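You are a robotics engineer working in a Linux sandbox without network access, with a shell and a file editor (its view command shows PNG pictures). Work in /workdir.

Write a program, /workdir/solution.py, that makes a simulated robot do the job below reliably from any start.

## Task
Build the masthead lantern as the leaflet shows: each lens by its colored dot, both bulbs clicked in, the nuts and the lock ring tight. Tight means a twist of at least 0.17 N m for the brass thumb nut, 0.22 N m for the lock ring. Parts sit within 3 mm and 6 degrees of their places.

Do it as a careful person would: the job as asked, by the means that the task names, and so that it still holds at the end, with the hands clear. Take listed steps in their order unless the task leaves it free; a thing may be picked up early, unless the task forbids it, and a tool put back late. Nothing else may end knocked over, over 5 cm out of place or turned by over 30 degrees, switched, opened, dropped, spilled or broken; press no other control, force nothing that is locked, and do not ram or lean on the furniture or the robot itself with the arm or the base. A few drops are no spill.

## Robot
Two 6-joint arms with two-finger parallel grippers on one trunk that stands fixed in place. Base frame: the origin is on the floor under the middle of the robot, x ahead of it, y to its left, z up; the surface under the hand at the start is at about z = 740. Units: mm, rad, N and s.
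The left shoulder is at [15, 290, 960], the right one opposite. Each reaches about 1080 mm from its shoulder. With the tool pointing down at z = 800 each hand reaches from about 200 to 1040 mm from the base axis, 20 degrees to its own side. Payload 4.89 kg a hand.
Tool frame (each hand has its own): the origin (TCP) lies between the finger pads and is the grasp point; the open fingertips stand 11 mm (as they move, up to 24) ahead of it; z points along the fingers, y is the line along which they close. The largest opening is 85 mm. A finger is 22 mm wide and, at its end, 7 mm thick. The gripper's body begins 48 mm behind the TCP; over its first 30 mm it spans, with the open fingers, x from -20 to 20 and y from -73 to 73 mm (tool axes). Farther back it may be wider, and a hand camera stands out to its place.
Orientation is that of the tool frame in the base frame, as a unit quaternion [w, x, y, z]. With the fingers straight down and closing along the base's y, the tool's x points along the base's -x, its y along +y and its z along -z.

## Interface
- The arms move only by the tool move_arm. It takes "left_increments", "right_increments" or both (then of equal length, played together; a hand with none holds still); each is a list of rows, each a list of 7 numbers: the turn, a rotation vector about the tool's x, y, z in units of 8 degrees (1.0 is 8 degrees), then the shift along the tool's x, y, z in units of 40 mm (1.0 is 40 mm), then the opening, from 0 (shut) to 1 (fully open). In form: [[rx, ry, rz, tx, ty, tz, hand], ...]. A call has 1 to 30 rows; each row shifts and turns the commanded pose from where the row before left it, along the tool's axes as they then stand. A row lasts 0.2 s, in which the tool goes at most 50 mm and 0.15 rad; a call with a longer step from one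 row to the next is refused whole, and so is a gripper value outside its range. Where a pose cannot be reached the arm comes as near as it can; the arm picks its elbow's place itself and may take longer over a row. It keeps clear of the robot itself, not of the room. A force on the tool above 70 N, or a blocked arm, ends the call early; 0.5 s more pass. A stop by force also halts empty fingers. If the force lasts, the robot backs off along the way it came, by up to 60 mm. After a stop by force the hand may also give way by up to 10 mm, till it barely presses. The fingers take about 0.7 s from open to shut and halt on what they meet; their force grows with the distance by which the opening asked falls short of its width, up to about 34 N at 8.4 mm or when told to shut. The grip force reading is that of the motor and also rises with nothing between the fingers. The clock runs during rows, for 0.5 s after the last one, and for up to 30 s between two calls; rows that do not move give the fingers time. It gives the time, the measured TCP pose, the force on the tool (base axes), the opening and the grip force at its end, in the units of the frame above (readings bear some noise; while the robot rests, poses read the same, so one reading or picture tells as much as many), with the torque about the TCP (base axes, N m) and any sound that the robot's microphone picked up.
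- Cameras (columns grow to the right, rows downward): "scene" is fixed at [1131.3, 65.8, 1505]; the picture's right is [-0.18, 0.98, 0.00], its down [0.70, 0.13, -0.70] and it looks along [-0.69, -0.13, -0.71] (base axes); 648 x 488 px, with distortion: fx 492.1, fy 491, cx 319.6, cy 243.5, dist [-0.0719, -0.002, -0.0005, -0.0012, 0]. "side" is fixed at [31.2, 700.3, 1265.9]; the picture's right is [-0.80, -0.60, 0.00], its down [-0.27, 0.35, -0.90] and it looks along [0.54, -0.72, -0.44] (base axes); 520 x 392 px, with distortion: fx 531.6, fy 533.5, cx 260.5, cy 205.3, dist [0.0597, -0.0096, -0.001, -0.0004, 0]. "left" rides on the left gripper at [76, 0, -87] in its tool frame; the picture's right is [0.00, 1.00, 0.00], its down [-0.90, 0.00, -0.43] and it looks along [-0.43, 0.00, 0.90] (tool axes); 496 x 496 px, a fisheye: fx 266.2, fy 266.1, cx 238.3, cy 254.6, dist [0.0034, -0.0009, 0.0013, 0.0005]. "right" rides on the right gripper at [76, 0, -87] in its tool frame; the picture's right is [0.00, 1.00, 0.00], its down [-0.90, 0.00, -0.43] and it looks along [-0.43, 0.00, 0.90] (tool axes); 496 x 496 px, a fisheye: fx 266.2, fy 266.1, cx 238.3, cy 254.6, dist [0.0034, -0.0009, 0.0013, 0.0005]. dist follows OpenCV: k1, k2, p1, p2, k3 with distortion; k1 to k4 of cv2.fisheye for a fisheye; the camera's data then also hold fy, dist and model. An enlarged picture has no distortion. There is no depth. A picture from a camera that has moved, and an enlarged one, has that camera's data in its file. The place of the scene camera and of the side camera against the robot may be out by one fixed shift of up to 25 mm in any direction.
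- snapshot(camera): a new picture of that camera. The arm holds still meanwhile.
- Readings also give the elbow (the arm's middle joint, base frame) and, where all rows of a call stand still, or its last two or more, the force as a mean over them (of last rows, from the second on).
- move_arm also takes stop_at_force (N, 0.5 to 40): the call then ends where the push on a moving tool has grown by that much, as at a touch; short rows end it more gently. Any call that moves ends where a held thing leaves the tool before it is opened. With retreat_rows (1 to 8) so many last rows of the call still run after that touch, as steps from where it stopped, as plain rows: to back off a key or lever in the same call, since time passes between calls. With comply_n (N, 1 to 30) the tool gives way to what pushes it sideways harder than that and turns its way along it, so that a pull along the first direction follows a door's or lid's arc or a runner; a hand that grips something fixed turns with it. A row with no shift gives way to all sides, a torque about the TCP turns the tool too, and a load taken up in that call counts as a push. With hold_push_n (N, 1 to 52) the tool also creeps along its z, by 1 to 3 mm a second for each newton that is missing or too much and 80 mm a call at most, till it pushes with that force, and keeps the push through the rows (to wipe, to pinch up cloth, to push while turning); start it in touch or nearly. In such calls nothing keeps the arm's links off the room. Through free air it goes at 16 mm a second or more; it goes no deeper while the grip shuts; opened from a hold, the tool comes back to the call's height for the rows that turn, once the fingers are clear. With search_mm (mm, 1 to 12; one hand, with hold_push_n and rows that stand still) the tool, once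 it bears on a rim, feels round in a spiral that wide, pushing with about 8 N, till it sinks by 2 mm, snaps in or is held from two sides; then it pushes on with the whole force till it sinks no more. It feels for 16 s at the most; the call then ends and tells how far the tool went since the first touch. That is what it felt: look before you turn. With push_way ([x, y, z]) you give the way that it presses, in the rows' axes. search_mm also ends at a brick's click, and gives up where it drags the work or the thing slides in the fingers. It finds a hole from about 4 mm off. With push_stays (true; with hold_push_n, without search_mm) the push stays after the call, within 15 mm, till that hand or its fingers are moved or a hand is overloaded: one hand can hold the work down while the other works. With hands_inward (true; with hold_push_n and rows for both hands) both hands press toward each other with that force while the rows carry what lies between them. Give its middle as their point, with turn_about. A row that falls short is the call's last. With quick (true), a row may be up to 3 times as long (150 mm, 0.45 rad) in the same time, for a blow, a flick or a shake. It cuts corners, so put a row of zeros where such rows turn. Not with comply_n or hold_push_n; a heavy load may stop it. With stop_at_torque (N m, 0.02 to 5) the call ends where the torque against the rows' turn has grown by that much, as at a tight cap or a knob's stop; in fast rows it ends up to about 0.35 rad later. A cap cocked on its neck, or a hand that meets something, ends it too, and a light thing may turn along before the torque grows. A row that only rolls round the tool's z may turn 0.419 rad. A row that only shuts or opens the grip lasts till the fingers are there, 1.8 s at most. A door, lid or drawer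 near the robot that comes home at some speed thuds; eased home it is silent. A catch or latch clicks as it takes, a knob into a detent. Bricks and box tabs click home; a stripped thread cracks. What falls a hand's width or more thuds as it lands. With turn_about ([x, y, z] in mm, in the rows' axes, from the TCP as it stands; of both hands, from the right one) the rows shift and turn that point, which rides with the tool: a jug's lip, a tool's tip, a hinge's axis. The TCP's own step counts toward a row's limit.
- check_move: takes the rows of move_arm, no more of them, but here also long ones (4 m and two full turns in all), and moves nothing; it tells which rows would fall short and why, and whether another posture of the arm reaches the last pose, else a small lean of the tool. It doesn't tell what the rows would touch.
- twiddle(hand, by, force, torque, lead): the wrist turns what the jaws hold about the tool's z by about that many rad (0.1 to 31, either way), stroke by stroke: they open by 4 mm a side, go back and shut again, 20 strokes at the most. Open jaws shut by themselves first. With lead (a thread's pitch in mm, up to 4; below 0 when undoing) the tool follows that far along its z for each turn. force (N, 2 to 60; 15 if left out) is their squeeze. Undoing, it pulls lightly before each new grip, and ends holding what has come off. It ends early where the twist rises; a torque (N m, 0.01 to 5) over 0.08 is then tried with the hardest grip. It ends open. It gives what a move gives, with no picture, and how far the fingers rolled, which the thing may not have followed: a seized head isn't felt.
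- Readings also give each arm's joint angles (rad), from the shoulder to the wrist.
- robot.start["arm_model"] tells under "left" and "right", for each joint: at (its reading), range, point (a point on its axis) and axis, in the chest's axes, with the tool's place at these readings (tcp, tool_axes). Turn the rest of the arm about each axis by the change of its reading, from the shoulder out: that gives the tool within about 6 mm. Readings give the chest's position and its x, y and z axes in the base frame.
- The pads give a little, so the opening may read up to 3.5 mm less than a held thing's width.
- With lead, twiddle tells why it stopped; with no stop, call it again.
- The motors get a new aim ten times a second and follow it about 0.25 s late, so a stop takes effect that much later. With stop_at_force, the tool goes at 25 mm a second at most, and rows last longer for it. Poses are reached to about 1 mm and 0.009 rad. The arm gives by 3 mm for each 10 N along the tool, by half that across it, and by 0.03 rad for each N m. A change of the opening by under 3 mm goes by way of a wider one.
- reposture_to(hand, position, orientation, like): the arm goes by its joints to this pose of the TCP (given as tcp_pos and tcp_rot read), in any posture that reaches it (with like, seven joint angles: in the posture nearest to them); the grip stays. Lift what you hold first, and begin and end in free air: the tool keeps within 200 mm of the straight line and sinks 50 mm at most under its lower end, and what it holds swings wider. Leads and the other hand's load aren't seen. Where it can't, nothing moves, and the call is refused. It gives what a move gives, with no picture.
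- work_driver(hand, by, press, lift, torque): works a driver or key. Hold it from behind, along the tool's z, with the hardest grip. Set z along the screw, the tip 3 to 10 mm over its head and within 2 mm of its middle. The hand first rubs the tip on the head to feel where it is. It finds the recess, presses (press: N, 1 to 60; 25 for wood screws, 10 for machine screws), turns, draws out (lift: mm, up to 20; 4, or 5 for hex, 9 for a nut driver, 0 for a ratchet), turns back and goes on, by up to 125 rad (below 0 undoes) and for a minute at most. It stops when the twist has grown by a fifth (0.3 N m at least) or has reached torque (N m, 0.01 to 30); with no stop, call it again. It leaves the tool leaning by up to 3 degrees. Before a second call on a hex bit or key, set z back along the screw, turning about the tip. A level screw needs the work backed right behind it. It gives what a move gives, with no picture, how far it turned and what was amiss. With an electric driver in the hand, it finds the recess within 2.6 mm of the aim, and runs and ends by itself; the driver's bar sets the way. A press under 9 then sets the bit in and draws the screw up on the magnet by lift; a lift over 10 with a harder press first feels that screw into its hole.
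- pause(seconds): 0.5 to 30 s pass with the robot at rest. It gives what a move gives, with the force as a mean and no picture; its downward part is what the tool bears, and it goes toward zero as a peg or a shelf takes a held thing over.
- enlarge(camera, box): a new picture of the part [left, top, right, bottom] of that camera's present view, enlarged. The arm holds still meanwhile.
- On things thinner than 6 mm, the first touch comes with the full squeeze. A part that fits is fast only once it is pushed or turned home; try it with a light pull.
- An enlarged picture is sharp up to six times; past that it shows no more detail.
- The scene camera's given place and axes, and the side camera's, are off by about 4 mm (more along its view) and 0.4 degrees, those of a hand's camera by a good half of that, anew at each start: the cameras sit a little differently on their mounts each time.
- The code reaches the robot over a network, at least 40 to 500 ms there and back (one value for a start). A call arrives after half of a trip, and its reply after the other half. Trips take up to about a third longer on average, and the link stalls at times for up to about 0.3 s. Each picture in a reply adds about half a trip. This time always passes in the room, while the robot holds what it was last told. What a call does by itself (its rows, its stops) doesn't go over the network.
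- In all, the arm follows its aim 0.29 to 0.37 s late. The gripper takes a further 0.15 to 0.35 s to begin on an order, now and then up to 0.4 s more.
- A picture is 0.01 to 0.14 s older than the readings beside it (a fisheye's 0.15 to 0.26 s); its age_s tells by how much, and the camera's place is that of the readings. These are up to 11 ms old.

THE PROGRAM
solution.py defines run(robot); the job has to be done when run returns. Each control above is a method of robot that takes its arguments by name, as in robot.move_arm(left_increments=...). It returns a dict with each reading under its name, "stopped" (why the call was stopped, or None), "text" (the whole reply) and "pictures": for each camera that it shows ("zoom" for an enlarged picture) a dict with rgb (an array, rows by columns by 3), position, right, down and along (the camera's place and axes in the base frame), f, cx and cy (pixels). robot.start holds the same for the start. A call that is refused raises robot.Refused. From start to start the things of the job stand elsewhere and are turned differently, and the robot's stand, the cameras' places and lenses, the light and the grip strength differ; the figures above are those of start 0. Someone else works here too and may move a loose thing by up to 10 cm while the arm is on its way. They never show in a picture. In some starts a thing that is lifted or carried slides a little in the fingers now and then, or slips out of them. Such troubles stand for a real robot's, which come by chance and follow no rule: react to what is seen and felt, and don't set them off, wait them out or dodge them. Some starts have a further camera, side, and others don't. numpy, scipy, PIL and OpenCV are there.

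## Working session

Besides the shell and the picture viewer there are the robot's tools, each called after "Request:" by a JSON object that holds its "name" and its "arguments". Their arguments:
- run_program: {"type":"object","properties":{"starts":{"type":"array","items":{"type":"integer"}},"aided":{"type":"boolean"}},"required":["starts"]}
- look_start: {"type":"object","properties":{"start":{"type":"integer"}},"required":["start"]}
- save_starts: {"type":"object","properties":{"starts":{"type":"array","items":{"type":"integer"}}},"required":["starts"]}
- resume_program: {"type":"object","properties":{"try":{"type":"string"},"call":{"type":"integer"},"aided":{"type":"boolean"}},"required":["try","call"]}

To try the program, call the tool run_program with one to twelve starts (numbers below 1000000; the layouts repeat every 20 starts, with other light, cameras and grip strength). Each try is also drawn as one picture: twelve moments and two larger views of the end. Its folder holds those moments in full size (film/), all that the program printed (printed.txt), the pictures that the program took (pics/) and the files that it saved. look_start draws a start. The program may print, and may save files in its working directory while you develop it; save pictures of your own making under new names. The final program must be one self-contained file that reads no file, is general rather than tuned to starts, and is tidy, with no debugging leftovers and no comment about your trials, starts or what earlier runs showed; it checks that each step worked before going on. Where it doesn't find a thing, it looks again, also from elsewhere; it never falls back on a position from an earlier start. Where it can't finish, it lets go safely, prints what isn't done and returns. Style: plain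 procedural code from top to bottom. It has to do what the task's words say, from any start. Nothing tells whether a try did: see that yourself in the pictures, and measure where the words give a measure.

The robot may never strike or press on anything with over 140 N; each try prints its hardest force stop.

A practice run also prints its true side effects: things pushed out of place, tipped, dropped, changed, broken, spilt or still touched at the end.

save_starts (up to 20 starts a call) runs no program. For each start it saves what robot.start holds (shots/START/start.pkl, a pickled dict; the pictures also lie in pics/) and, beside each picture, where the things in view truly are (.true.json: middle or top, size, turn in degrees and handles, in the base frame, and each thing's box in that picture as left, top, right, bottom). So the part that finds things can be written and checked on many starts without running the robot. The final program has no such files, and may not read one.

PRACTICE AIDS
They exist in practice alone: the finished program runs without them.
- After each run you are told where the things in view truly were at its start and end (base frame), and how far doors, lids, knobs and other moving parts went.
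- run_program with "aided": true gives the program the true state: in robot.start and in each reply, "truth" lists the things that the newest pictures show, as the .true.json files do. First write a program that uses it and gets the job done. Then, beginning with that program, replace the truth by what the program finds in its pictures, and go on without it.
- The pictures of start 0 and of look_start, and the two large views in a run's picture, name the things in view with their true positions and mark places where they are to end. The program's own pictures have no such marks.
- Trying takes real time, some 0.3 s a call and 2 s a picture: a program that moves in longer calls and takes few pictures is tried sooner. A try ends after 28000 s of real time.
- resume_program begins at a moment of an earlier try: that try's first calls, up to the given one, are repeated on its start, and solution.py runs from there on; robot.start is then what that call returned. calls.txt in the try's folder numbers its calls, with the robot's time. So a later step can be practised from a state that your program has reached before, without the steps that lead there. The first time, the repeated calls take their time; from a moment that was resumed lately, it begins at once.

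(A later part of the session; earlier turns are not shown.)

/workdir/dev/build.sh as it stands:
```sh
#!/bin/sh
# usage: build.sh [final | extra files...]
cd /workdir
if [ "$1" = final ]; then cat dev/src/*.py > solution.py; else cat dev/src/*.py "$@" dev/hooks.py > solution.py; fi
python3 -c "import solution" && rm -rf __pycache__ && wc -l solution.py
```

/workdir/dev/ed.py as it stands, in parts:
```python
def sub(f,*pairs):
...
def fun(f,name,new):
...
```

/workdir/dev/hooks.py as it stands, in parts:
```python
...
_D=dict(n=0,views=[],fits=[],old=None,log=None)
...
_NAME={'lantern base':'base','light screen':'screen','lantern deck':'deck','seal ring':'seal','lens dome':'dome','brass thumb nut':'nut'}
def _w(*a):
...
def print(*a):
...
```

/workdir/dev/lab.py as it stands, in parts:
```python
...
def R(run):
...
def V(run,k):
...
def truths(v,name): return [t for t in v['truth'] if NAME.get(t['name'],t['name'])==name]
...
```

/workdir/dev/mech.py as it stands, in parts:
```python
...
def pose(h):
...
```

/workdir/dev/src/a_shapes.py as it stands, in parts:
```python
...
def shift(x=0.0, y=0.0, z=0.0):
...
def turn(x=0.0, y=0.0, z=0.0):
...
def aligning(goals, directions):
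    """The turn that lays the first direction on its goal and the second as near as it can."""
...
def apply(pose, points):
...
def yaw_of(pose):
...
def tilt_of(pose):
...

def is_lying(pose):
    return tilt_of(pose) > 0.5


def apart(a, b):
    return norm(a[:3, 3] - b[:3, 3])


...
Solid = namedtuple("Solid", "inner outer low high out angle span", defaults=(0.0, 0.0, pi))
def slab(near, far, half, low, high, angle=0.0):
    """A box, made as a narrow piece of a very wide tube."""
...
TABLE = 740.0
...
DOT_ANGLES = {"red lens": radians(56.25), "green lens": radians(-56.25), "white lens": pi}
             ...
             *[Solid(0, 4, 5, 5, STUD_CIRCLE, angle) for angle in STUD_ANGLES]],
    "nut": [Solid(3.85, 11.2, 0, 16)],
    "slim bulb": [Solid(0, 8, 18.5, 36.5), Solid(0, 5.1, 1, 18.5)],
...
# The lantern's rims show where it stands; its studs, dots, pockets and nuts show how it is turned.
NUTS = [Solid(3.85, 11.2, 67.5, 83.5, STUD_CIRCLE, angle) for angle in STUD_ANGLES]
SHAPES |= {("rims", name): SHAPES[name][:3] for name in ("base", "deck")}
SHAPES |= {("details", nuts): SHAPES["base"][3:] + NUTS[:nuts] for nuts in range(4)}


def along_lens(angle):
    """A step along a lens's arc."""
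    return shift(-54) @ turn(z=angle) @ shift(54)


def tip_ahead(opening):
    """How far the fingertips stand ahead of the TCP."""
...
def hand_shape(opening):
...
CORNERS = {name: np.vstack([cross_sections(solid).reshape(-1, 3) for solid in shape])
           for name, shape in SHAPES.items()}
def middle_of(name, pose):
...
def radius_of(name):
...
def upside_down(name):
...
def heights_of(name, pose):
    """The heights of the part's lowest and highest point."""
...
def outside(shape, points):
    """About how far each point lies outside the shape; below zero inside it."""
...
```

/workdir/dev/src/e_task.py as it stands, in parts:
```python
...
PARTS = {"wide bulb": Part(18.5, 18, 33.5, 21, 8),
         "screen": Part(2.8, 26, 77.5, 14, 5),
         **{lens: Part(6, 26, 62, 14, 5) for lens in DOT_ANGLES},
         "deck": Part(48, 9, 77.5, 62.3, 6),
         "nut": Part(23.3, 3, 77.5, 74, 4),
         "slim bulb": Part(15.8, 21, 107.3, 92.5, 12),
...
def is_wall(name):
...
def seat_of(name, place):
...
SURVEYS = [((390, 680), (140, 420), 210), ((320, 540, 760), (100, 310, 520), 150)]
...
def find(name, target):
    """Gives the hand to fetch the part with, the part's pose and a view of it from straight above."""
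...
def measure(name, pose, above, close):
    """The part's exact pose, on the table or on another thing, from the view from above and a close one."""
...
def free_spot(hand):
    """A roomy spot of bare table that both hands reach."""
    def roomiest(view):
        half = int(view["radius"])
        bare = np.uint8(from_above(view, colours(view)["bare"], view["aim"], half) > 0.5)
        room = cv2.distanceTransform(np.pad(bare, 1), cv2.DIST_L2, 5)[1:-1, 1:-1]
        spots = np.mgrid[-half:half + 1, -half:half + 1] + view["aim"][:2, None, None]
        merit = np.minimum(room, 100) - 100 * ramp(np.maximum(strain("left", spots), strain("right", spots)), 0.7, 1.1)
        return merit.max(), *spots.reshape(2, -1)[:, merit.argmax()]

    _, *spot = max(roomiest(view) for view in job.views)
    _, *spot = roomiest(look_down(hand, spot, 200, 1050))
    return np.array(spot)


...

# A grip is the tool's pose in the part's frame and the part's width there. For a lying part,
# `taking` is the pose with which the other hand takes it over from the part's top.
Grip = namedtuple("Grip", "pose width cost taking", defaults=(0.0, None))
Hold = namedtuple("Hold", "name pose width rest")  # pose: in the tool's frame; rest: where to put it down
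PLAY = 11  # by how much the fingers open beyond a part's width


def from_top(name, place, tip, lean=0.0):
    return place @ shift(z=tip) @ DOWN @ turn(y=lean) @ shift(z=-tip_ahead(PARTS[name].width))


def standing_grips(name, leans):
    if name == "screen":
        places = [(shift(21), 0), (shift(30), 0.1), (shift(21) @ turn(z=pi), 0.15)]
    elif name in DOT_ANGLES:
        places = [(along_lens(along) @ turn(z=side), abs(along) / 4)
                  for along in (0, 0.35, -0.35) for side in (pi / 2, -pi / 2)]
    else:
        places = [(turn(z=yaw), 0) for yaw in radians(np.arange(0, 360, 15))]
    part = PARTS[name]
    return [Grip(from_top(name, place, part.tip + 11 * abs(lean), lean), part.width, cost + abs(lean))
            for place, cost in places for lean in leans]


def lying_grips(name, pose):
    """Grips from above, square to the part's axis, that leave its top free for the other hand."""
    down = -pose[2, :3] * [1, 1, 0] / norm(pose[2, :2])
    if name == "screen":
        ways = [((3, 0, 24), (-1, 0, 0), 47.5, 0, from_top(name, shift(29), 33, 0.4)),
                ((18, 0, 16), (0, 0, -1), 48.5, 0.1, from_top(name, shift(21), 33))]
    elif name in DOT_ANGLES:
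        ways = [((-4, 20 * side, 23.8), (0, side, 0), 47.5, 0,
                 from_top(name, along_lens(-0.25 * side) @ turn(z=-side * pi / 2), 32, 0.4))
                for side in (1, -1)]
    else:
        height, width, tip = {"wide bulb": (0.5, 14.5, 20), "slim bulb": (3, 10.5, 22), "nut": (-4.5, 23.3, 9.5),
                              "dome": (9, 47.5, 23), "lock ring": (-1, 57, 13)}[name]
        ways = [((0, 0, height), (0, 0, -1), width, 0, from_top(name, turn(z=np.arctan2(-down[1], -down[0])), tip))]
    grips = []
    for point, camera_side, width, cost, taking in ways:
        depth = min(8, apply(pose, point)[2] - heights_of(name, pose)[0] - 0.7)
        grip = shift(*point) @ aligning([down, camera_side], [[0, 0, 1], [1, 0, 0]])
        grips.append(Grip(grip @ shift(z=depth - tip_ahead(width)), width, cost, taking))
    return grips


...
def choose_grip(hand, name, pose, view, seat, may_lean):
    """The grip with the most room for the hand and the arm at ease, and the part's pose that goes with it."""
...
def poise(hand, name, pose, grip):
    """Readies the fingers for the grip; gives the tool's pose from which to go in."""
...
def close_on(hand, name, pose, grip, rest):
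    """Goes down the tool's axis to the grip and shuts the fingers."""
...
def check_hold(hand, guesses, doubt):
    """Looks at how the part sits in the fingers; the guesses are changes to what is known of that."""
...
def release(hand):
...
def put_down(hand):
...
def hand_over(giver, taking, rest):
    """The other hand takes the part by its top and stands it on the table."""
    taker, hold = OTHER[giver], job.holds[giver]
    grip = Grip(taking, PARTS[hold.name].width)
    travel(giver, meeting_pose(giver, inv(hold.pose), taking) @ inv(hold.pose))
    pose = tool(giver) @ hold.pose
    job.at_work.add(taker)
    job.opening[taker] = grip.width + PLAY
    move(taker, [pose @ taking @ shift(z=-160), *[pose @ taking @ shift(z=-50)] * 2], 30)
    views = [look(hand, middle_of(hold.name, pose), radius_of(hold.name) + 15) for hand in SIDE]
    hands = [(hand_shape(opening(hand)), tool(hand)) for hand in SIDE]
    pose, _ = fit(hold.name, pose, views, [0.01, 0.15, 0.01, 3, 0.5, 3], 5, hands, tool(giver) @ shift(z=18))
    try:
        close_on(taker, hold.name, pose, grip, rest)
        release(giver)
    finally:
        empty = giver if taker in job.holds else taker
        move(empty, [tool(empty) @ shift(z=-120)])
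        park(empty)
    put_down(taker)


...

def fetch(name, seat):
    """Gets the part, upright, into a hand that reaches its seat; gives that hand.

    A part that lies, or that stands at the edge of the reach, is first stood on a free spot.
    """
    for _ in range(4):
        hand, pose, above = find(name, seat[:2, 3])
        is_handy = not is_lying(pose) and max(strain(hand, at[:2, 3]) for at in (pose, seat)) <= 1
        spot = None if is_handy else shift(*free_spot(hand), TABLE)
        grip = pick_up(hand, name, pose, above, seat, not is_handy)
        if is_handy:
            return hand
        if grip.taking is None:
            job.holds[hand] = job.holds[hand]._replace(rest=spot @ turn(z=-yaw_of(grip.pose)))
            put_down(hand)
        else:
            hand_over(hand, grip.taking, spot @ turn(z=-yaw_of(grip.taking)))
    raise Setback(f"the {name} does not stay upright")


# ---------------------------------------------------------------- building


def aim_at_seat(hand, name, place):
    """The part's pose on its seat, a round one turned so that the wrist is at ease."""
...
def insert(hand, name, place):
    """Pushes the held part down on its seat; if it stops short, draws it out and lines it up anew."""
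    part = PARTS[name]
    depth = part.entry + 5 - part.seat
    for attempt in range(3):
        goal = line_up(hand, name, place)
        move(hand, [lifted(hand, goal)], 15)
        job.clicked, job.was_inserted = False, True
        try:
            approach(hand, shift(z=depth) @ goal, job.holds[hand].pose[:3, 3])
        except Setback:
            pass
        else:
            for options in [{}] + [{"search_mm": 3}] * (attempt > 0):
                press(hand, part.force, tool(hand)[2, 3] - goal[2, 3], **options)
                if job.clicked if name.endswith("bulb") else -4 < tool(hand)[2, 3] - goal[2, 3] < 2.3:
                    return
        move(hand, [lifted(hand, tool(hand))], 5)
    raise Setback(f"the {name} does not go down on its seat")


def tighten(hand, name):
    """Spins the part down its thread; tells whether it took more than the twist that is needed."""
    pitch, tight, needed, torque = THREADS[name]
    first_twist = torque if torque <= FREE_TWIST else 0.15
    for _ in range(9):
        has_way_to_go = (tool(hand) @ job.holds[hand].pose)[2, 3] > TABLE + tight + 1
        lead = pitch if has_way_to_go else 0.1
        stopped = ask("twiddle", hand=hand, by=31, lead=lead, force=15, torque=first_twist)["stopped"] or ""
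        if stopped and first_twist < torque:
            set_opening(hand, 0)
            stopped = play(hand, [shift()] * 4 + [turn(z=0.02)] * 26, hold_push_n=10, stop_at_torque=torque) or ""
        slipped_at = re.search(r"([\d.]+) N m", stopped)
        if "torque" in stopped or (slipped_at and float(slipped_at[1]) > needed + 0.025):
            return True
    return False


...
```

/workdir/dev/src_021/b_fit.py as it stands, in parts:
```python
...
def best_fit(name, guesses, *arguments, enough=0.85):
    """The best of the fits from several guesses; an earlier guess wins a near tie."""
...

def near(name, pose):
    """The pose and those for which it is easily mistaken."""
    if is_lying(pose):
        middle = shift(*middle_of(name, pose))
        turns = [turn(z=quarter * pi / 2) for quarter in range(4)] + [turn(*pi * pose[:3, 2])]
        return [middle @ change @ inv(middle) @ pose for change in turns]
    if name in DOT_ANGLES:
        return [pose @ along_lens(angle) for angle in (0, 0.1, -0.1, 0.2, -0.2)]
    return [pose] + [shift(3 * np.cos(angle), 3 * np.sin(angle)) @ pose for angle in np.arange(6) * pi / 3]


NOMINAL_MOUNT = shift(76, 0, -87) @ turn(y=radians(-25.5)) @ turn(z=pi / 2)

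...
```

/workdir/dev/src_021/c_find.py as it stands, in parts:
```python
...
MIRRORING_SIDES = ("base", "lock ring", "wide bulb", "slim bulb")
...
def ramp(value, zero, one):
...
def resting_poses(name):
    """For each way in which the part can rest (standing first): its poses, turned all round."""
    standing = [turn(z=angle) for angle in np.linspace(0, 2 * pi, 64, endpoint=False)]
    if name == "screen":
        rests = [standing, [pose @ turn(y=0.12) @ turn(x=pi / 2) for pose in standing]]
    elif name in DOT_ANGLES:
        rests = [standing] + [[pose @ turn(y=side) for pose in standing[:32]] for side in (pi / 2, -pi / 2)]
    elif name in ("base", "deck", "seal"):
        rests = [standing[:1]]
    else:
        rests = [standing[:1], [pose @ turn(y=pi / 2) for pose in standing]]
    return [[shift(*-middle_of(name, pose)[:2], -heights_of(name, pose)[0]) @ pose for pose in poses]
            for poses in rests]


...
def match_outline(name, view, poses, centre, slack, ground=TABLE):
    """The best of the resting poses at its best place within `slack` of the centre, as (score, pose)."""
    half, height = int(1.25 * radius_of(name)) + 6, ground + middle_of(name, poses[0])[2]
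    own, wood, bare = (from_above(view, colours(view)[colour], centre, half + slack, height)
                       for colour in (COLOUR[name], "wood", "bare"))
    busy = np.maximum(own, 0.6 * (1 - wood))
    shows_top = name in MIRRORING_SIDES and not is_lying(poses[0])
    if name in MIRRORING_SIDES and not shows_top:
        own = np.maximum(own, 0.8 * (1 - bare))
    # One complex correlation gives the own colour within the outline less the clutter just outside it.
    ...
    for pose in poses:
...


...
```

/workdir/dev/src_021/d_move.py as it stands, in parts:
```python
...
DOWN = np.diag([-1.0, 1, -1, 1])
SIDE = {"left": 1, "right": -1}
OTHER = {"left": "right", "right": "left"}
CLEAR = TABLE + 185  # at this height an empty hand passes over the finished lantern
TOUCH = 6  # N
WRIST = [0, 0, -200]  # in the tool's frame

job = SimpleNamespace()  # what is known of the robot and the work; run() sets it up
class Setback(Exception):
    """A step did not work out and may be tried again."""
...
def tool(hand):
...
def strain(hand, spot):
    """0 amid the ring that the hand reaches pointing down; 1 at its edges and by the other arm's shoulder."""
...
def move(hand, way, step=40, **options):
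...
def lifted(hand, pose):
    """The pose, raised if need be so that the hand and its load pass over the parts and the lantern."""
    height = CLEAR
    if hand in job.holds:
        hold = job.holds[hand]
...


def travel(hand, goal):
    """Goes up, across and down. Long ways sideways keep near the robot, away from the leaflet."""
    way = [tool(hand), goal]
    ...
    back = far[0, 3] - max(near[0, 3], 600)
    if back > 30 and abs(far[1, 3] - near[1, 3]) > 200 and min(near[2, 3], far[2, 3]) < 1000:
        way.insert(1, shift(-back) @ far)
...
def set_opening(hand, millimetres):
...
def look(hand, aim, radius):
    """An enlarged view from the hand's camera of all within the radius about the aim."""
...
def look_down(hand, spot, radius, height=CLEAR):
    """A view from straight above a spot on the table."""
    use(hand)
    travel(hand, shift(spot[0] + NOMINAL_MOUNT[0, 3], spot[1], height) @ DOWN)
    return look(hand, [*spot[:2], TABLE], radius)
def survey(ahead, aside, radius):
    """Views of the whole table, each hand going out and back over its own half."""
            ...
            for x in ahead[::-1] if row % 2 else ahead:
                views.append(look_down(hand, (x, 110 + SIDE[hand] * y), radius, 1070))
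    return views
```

View /workdir/tmp/a.png

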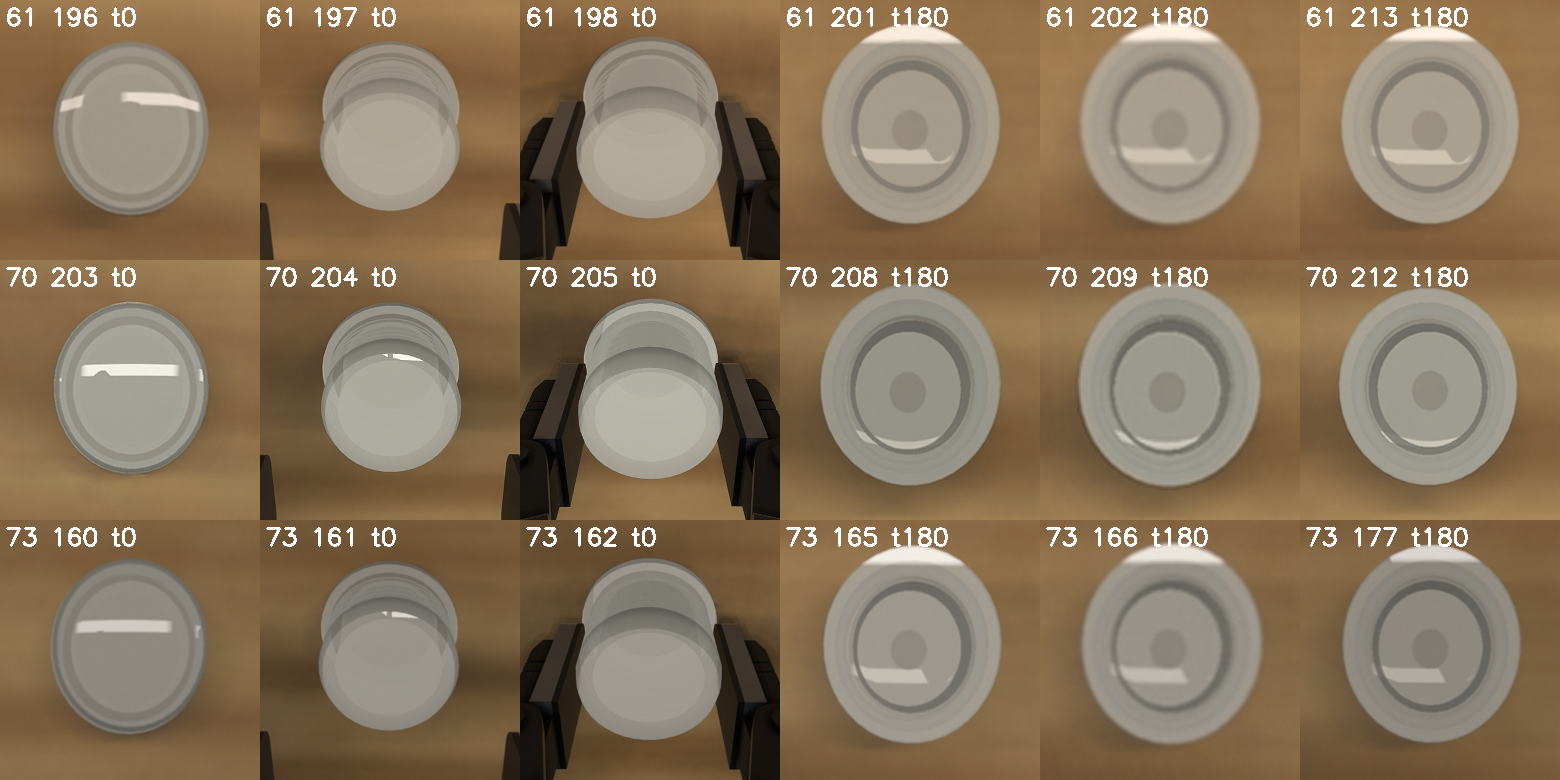

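```bash
cd /workdir && cp -r dev/src dev/src_022 && cat dev/ed.py && ./py - <<'P'
from ed import *
sub('a','''"nut": [Solid(3.85, 11.2, 0, 16)],''','''"nut": [Solid(3.85, 11.3, 4, 16), Solid(4.3, 7.6, 0, 4)],''',
 'NUTS = [Solid(3.85, 11.2, 67.5, 83.5,','NUTS = [Solid(3.85, 11.3, 71.5, 83.5,',
 '''def is_lying(pose):
    return tilt_of(pose) > 0.5
''','''def is_lying(pose):
    return abs(tilt_of(pose) - pi / 2) < 1


def is_overturned(pose):
    return tilt_of(pose) >= pi / 2 + 1
''',
 '''def along_lens(angle):''','''ROUND_PARTS = ("wide bulb", "slim bulb", "nut", "dome", "lock ring")  # they can stand on either end


def along_lens(angle):''')
sub('a','''for nuts in range(4)}


ROUND''','''for nuts in range(4)}

ROUND''')
fun('b','near','''def near(name, pose):
    """The pose and those for which it is easily mistaken."""
    if is_lying(pose):
        middle = shift(*middle_of(name, pose))
        turns = [turn(z=quarter * pi / 2) for quarter in range(4)] + [turn(*pi * pose[:3, 2])]
        return [middle @ change @ inv(middle) @ pose for change in turns]
    if name in DOT_ANGLES:
        return [pose @ along_lens(angle) for angle in (0, 0.1, -0.1, 0.2, -0.2)]
    ways_up = sorted([pose, pose @ upside_down(name)], key=tilt_of) if name in ROUND_PARTS else [pose]
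    nudges = [shift()] + [shift(3 * np.cos(angle), 3 * np.sin(angle)) for angle in np.arange(6) * pi / 3]
    return [nudge @ way_up for nudge in nudges for way_up in ways_up]
''')
sub('c','''    elif name in ("base", "deck", "seal"):
        rests = [standing[:1]]
    else:
        rests = [standing[:1], [pose @ turn(y=pi / 2) for pose in standing]]
''','''    elif name in ROUND_PARTS:
        rests = [standing[:1], [pose @ turn(y=pi / 2) for pose in standing], [upside_down(name)]]
    else:
        rests = [standing[:1]]
''','''shows_top = name in MIRRORING_SIDES and not is_lying(poses[0])''','''shows_top = name in MIRRORING_SIDES and tilt_of(poses[0]) < 0.1''')
P
grep -h DEPTH runs/02[01]*/log.txt | awk '{n=$2; if($3!~/^-?[0-9]/){n=n $3; d=$4}else d=$3; if(!(n in mn)||d<mn[n])mn[n]=d; if(!(n in mx)||d>mx[n])mx[n]=d; s[n]+=d;c[n]++} END{for(n in mn)print n,mn[n],s[n]/c[n],mx[n]}'
cat > tmp/t1.py <<'P'
from lab import *
from multiprocessing import Pool
def one(run):
    M=R(run);out=[];seen=set()
    for f in M['fits']:
        if f['name'] in ROUND_PARTS and f['by'].endswith('measure') and len(f['views'])==2 and tuple(f['views']) not in seen:
            seen.add(tuple(f['views']));n=f['name'];vs=[V(run,k) for k in f['views']]
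            t=min(truths(vs[1],n),key=lambda t:norm(middle_of(n,f['guess'])-t['centre']))
            if norm(middle_of(n,f['guess'])-t['centre'])>6 or 10<t['tilt']<170: continue
            T=shift(*f['guess'][:2,3],t['foot_top_z'][0])
            q=[best_fit(n,near(n,T)[i::2],vs,[0,0,.1,3,3,0],3)[1] for i in (0,1)]
            out.append((n,t['tilt']>90,*q,run,f['views']))
    return out
if __name__=='__main__':
    runs=[os.path.basename(d) for d in sorted(glob.glob('runs/02[012]_*'))]
    O=sum(Pool(2).map(one,runs),[])
    for n in ROUND_PARTS:
        for u in (False,True):
            q=np.array([o[2:4] for o in O if o[0]==n and o[1]==u])
            if len(q): print(n,u,len(q),'up',np.percentile(q[:,0],[0,50,100]),'down',np.percentile(q[:,1],[0,50,100]),'diff',np.sort(q[:,0]-q[:,1])[[0,1,2,-1]])
P
time ./py tmp/t1.py
```

```text
def sub(f,*pairs):
    import glob
    p=glob.glob(f'/workdir/dev/src/{f}*.py')[0] if len(f)==1 else f;s=open(p).read()
    for a,b in zip(pairs[::2],pairs[1::2]):
        assert s.count(a)==1,(s.count(a),a);s=s.replace(a,b)
    open(p,'w').write(s)
def fun(f,name,new):
    import glob,re
    p=glob.glob(f'/workdir/dev/src/{f}*.py')[0];s=open(p).read()
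    m=re.search(r'^def '+name+r'\(.*?(?=^\S|\Z)',s,re.S|re.M);assert m,name
    i=m.start();j=re.search(r'\n(?=\S)|\Z',s[i:]).end()+i
    s=s[:i]+(new.strip('\n')+('\n\n\n' if j<len(s) or f!='e' else '\n') if new else '')+s[j:]
    open(p,'w').write(s)
redlens -2.8 -0.434783 0.7
screen -1.9 0.01 1.5
widebulb -0.8 -0.404167 -0.0
nut -0.5 0.143939 0.9
whitelens -3.0 -0.872727 1.7
slimbulb -1.5 -1.06818 -0.8
lockring -0.6 -0.213636 0.3
deck -0.5 -0.140909 0.3
dome -1.2 -0.759091 -0.2
seal -0.4 0.0409091 0.3
greenlens -3.1 -0.304348 2.0multiprocessing.pool.RemoteTraceback: 
"""
Traceback (most recent call last):
  File "/workdir/tmp/t1.py", line 8, in one
    t=min(truths(vs[1],n),key=lambda t:norm(middle_of(n,f['guess'])-t['centre']))
ValueError: min() iterable argument is empty
"""

The above exception was the direct cause of the following exception:

Traceback (most recent call last):
  File "/workdir/tmp/t1.py", line 16, in <module>
    O=sum(Pool(2).map(one,runs),[])
          ~~~~~~~~~~~^^^^^^^^^^
ValueError: min() iterable argument is empty

real	0m32.232s
user	1m0.445s
sys	0m0.530s
```

```bash
cd /workdir && sed -i 's/^            t=min(truths/            if not truths(vs[1],n): print("no truth",run,f["views"],n);continue\n&/' tmp/t1.py && time ./py tmp/t1.py
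```

```text
no truth 022_start70 [138, 139] nut
no truth 022_start70 [151, 152] nut
no truth 022_start47 [139, 140] nut
no truth 022_start47 [152, 153] nut
no truth 022_start47 [165, 166] nut
wide bulb False 30 up [0.8  0.91 0.95] down [0.34 0.4  0.46] diff [0.38 0.39 0.44 0.55]
slim bulb False 28 up [0.76 0.87 0.93] down [0.28 0.37 0.44] diff [0.35 0.4  0.43 0.58]
nut False 85 up [0.74 0.79 0.82] down [0.45 0.49 0.54] diff [0.24 0.24 0.24 0.35]
nut True 5 up [0.59 0.61 0.62] down [0.72 0.75 0.79] diff [-0.17 -0.16 -0.15 -0.12]
dome False 26 up [0.64 0.77 0.84] down [0.28 0.34 0.38] diff [0.34 0.36 0.37 0.49]
lock ring False 22 up [0.6  0.66 0.72] down [0.28 0.32 0.35] diff [0.31 0.32 0.32 0.39]
real	0m36.276s
user	1m9.373s
sys	0m0.435s
```

```bash
cd /workdir && ./py - <<'P'
from ed import *
sub('e','''# A grip is the tool's pose in the part's frame and the part's width there. For a lying part,
# `taking` is the pose with which the other hand takes it over from the part's top.''','''# A grip is the tool's pose in the part's frame and the part's width there. For a part that is not
# upright, `taking` is the pose with which the other hand takes it over, a quarter turn on.''',
'''PLAY = 11  # by how much the fingers open beyond a part's width
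''','''PLAY = 11  # by how much the fingers open beyond a part's width

# When a round part is handed over, one hand holds its foot, `width` wide, up to the height `low`;
# the other takes its top down to the height `high`.
Share = namedtuple("Share", "width low high")
SHARES = {"wide bulb": Share(14.5, 11.5, 20), "slim bulb": Share(10.5, 14, 22), "nut": Share(23.3, 8, 10.3),
          "dome": Share(47.5, 16, 21), "lock ring": Share(57, 10, 13)}
''',
'''def standing_grips(name, leans):''','''def from_side(point, way, camera_side, depth, width):
    """The tool's pose with the fingertips going that way to a depth beyond the point."""
    return shift(*point) @ aligning([way, camera_side], [[0, 0, 1], [1, 0, 0]]) @ shift(z=depth - tip_ahead(width))


def standing_grips(name, leans):''',
'''        places = [(turn(z=yaw), 0) for yaw in radians(np.arange(0, 360, 15))]''','''        places = [(place, 0) for place in ALL_ROUND]''',
'''PLAY = 11  #''','''ALL_ROUND = [turn(z=yaw) for yaw in radians(np.arange(0, 360, 15))]
PLAY = 11  #''',
'''        height, width, tip = {"wide bulb": (0.5, 14.5, 20), "slim bulb": (3, 10.5, 22), "nut": (-4.5, 23.3, 9.5),
                              "dome": (9, 47.5, 23), "lock ring": (-1, 57, 13)}[name]
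        ways = [((0, 0, height), (0, 0, -1), width, 0, from_top(name, turn(z=np.arctan2(-down[1], -down[0])), tip))]
''','''        width, low, high = SHARES[name]
        ways = [((0, 0, low - 11), (0, 0, -1), width, 0, from_top(name, turn(z=np.arctan2(-down[1], -down[0])), high))]
''',
'''        grip = shift(*point) @ aligning([down, camera_side], [[0, 0, 1], [1, 0, 0]])
        grips.append(Grip(grip @ shift(z=depth - tip_ahead(width)), width, cost, taking))
    return grips
''','''        grips.append(Grip(from_side(point, down, camera_side, depth, width), width, cost, taking))
    return grips


def overturned_grips(name):
    """Grips on the part's foot that leave its top free for the other hand to take from the side."""
    width, low, high = SHARES[name]
    taking = from_side((0, 0, high + 11), (1, 0, 0), (0, 0, 1), 6.5, PARTS[name].width)
    return [Grip(place @ shift(z=low - tip_ahead(width)), width, 0, place @ taking) for place in ALL_ROUND]


def set_on(spot, name, grip_pose):
    """The part's pose on a spot of the table: standing if it is held from its top, else lying."""
    pose = turn(z=-yaw_of(grip_pose)) if is_overturned(grip_pose) else DOWN @ inv(grip_pose)
    return shift(*spot - middle_of(name, pose)[:2], TABLE - heights_of(name, pose)[0]) @ pose
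''',
'''    if is_lying(pose):
        poses = [pose, pose @ upside_down(name)] if is_wall(name) else [pose]
        return min(((grip, pose) for pose in poses for grip in lying_grips(name, pose)), key=cost)
    return min(((grip, pose) for grip in standing_grips(name, (0, 0.3, -0.3) if may_lean else (0,))), key=cost)
''','''    if is_lying(pose):
        poses = [pose, pose @ upside_down(name)] if is_wall(name) else [pose]
        return min(((grip, pose) for pose in poses for grip in lying_grips(name, pose)), key=cost)
    grips = overturned_grips(name) if is_overturned(pose) else standing_grips(name, (0, 0.3, -0.3) if may_lean else (0,))
    return min(((grip, pose) for grip in grips), key=cost)
''',
'''"""The other hand takes the part by its top and stands it on the table."""''','''"""The other hand takes the part by its top and sets it on the table."""''',
'''            if stopped and first_twist < torque:''' if False else '''-4 < tool(hand)[2, 3] - goal[2, 3] < 2.3''','''-3.6 < tool(hand)[2, 3] - goal[2, 3] < 2.3''')
fun('e','pick_up','''def examine(hand, name, pose, above, seat, may_lean):
    """Hovers over the part and measures it; gives the grip for it and its exact pose."""
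    grip, pose = choose_grip(hand, name, pose, above, seat, may_lean)
    travel(hand, poise(hand, name, pose, grip))
    pose = measure(name, pose, above, look(hand, middle_of(name, pose), radius_of(name) + 20))
    return choose_grip(hand, name, pose, above, seat, may_lean)


def pick_up(hand, name, pose, grip):
    move(hand, [poise(hand, name, pose, grip)] * 3, 10)
    close_on(hand, name, pose, grip, pose)
    if grip.taking is None:
        in_hand = check_hold(hand, [shift(x) for x in (0, -4, 4)], [0, 0, 0, 2, 0.2, 0])
        if apart(in_hand, job.holds[hand].pose) > 1.5:
            release(hand)
            raise Setback(f"the {name} moved as the fingers closed")
    move(hand, [shift(z=15) @ tool(hand)], 5)
''')
fun('e','fetch','''def fetch(name, seat):
    """Gets the part, upright, into a hand that reaches its seat; gives that hand.

    A part that is not upright, or that stands at the edge of the reach, is first stood on a free spot.
    """
    spot = None
    for _ in range(7):
        hand, pose, above = find(name, seat[:2, 3])
        is_far = max(strain(hand, at[:2, 3]) for at in (pose, seat)) > 1
        grip, pose = examine(hand, name, pose, above, seat, is_far)
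        if grip.taking is None and not is_far:
            pick_up(hand, name, pose, grip)
            return hand
        if spot is None:
            spot = free_spot(hand)
            continue
        pick_up(hand, name, pose, grip)
        if grip.taking is None:
            job.holds[hand] = job.holds[hand]._replace(rest=set_on(spot, name, grip.pose))
            put_down(hand)
        else:
            hand_over(hand, grip.taking, set_on(spot, name, grip.taking))
    raise Setback(f"the {name} does not stay upright")
''')
sub('d','''CLEAR = TABLE + 185  # at this height an empty hand passes over the finished lantern
''','''CLEAR = TABLE + 185  # at this height an empty hand passes over the finished lantern
HIGH = TABLE + 330  # and at this one over the leaflet, which leans back at the far side of the table
''','''    """The pose, raised if need be so that the hand and its load pass over the parts and the lantern."""
    height = CLEAR
''','''    """The pose, raised if need be so that the hand and its load pass over what stands on the table."""
    height = CLEAR + (HIGH - CLEAR) * ramp(pose[0, 3], 650, 750)
''','''    travel(hand, shift(spot[0] + NOMINAL_MOUNT[0, 3], spot[1], height) @ DOWN)''','''    travel(hand, lifted(hand, shift(spot[0] + NOMINAL_MOUNT[0, 3], spot[1], height) @ DOWN))''',
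'radius, 1070))','radius, HIGH))',
'''"""Goes up, across and down. Long ways sideways keep near the robot, away from the leaflet."""''','''"""Goes up, across and down. A load goes long ways sideways near the robot, away from the leaflet."""''',
'''if back > 30 and abs(far[1, 3] - near[1, 3]) > 200 and min(near[2, 3], far[2, 3]) < 1000:''','''if hand in job.holds and back > 30 and abs(far[1, 3] - near[1, 3]) > 150:''')
sub('e','look_down(hand, spot, 200, 1050)','look_down(hand, spot, 200, HIGH)')
P
grep -h "out of reach\|fall short" runs/02[012]*/log.txt | cut -c1-150 | head; grep -h 'survey\|look_down/travel' runs/022_start61/log.txt | awk '$5~/\[8|\[ 8/ || $6~/^8[0-9][0-9]\./' | head -8 | cut -c1-120
```

```text
483 t1279 look_down/travel/move l [ 463.4 -386.8  923.7] y0.3 F [0.0, 0.4, -0.3] Mz -0.01 w 34.2  ['left hand out of reach, approached as far as the a
250 t507 look_down/travel/move r [441.2 396.  924.7] y-0.2 F [0.3, 0.0, -0.1] Mz -0.03 w 16.7  ['right hand out of reach, approached as far as the arm
287 t586 pick_up/travel/move r [330.2 314.  926.2] y8.9 F [-0.3, -0.5, -0.5] Mz 0.02 w 16.8  ['right hand out of reach, approached as far as the arm c
290 t589 fetch/pick_up/move r [330.4 314.1 925.2] y8.9 F [0.2, 0.7, 0.2] Mz -0.03 w 16.8  ['right hand out of reach, approached as far as the arm can:
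291 t590 close_on/approach/move r [330.4 314.  925.3] y8.9 F [0.1, -0.1, -0.7] Mz 0.01 w 16.8  ['right hand out of reach, approached as far as the arm
292 t592 approach/servo/move r [330.4 314.  925.2] y8.9 F [0.6, -0.3, -0.5] Mz 0.01 w 16.8  ['right hand out of reach, approached as far as the arm ca
293 t593 approach/servo/move r [330.4 314.  925.3] y8.9 F [-0.4, 0.2, 0.5] Mz -0.02 w 16.8  ['right hand out of reach, approached as far as the arm ca
294 t595 approach/servo/move r [330.4 314.  925.2] y8.9 F [0.1, -0.1, -0.8] Mz -0.02 w 16.8  ['right hand out of reach, approached as far as the arm c
295 t596 approach/servo/move r [330.4 314.  925.2] y8.9 F [0.0, -0.7, -0.5] Mz 0.02 w 16.8  ['right hand out of reach, approached as far as the arm ca
296 t597 approach/servo/move r [330.4 314.  925.2] y8.9 F [0.0, 0.4, 0.3] Mz 0.02 w 16.8  ['right hand out of reach, approached as far as the arm can:
1054 t2698 look_down/travel/move l [813.5 326.7 921.7] y0.2 F [0.4, 0.0, 0.1] Mz -0.03 w 58.3  
1065 t2715 look_down/travel/move l [ 836.8  210.7 1069.3] y0.2 F [0.6, 0.3, -0.1] Mz -0.01 w 58.3  
1068 t2720 look_down/travel/move l [ 835.1  421.  1070.4] y0.2 F [0.1, -0.5, -0.8] Mz 0.03 w 58.3  
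1083 t2742 look_down/travel/move l [ 836.3  630.9 1070.7] y0.3 F [-0.6, 0.4, 0.4] Mz 0.0 w 58.3  
1096 t2765 look_down/travel/move r [ 836.4 -200.2 1069.1] y0.2 F [0.7, -0.3, 0.2] Mz -0.01 w 65.9  
1111 t2787 look_down/travel/move r [ 834.9 -409.5 1070.8] y-0.1 F [0.0, -1.1, -0.1] Mz 0.02 w 65.9  
1120 t2811 look_down/travel/move l [860.5 136.  923.8] y-0.1 F [-1.2, 0.1, 1.5] Mz 0.04 w 59.0  
1125 t2817 look_down/travel/move l [845.9 220.9 924.9] y0.2 F [-0.3, -0.4, 0.4] Mz 0.02 w 58.3  
```

```bash
cd /workdir && cat > dev/x_flip.py <<'P'


# ======== experiment: tip round parts over and recover them, without building
def _state(name, at):
    T = [t for t in job.reply["truth"] if _NAME.get(t["name"], t["name"]) == name]
    t = min(T, key=lambda t: norm(np.subtract(t["centre"][:2], at)), default=None)
    return t and (t["centre"], t["tilt"])
STEPS = [(n, shift()) for n in ("nut", "dome", "lock ring", "wide bulb", "nut", "lock ring", "slim bulb", "nut")]
def built(newly=0): return [("base", job.lantern)]
_LAID = set()
def build_in(name, place):
    _D['cap'] = 1e9
    if job.reply['time_s'] - _D['t0'] > 500:
        _w("PRINT GAVE UP", name); return True
    if job.done not in _LAID:
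        job.views, job.leads = survey(*SURVEYS[0]), {}
        spot = free_spot("right")
        hand = fetch(name, seat_of(name, place))
        _LAID.add(job.done)
        hold = job.holds[hand]
        at = turn(x=-(1.15 if job.done < 4 else 1.4) * SIDE[hand]) @ turn(z=pi / 2 * SIDE[hand]) @ DOWN
        part = at @ hold.pose
        at = shift(*(spot - middle_of(name, part)[:2]), TABLE + 25 - heights_of(name, part)[0]) @ at
        at[2, 3] = max(at[2, 3], TABLE + (80 if job.done < 4 else 105))
        lantern = np.vstack([apply(p, CORNERS[n]) for n, p in built()])
        while outside(hand_shape(30) + [slab(-70, 70, 70, -330, -140)], apply(inv(at), lantern)).min() < 15:
            at[2, 3] += 5
        try:
            move(hand, [shift(z=990 - tool(hand)[2, 3]) @ tool(hand), shift(z=990 - at[2, 3]) @ at, at], 25)
        except Setback as s:
            _w("LAY", s)
        job.holds.pop(hand, None)
        set_opening(hand, min(85, hold.width + 25))
        move(hand, [shift(z=20) @ tool(hand) @ shift(z=-50)], 10)
        move(hand, [shift(z=120) @ tool(hand)], 20)
        job.last_spot = spot
        look_down(hand, spot, 200, HIGH)
        _w("PRINT laid", name, _state(name, spot))
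    hand = fetch(name, seat_of(name, place))
    _w("PRINT   got", name, _state(name, tool(hand)[:2, 3]), int(job.reply['time_s'] - _D['t0']))
    put_down(hand)
    return True
P
dev/build.sh dev/x_flip.py
```

```text
1421 solution.py
```

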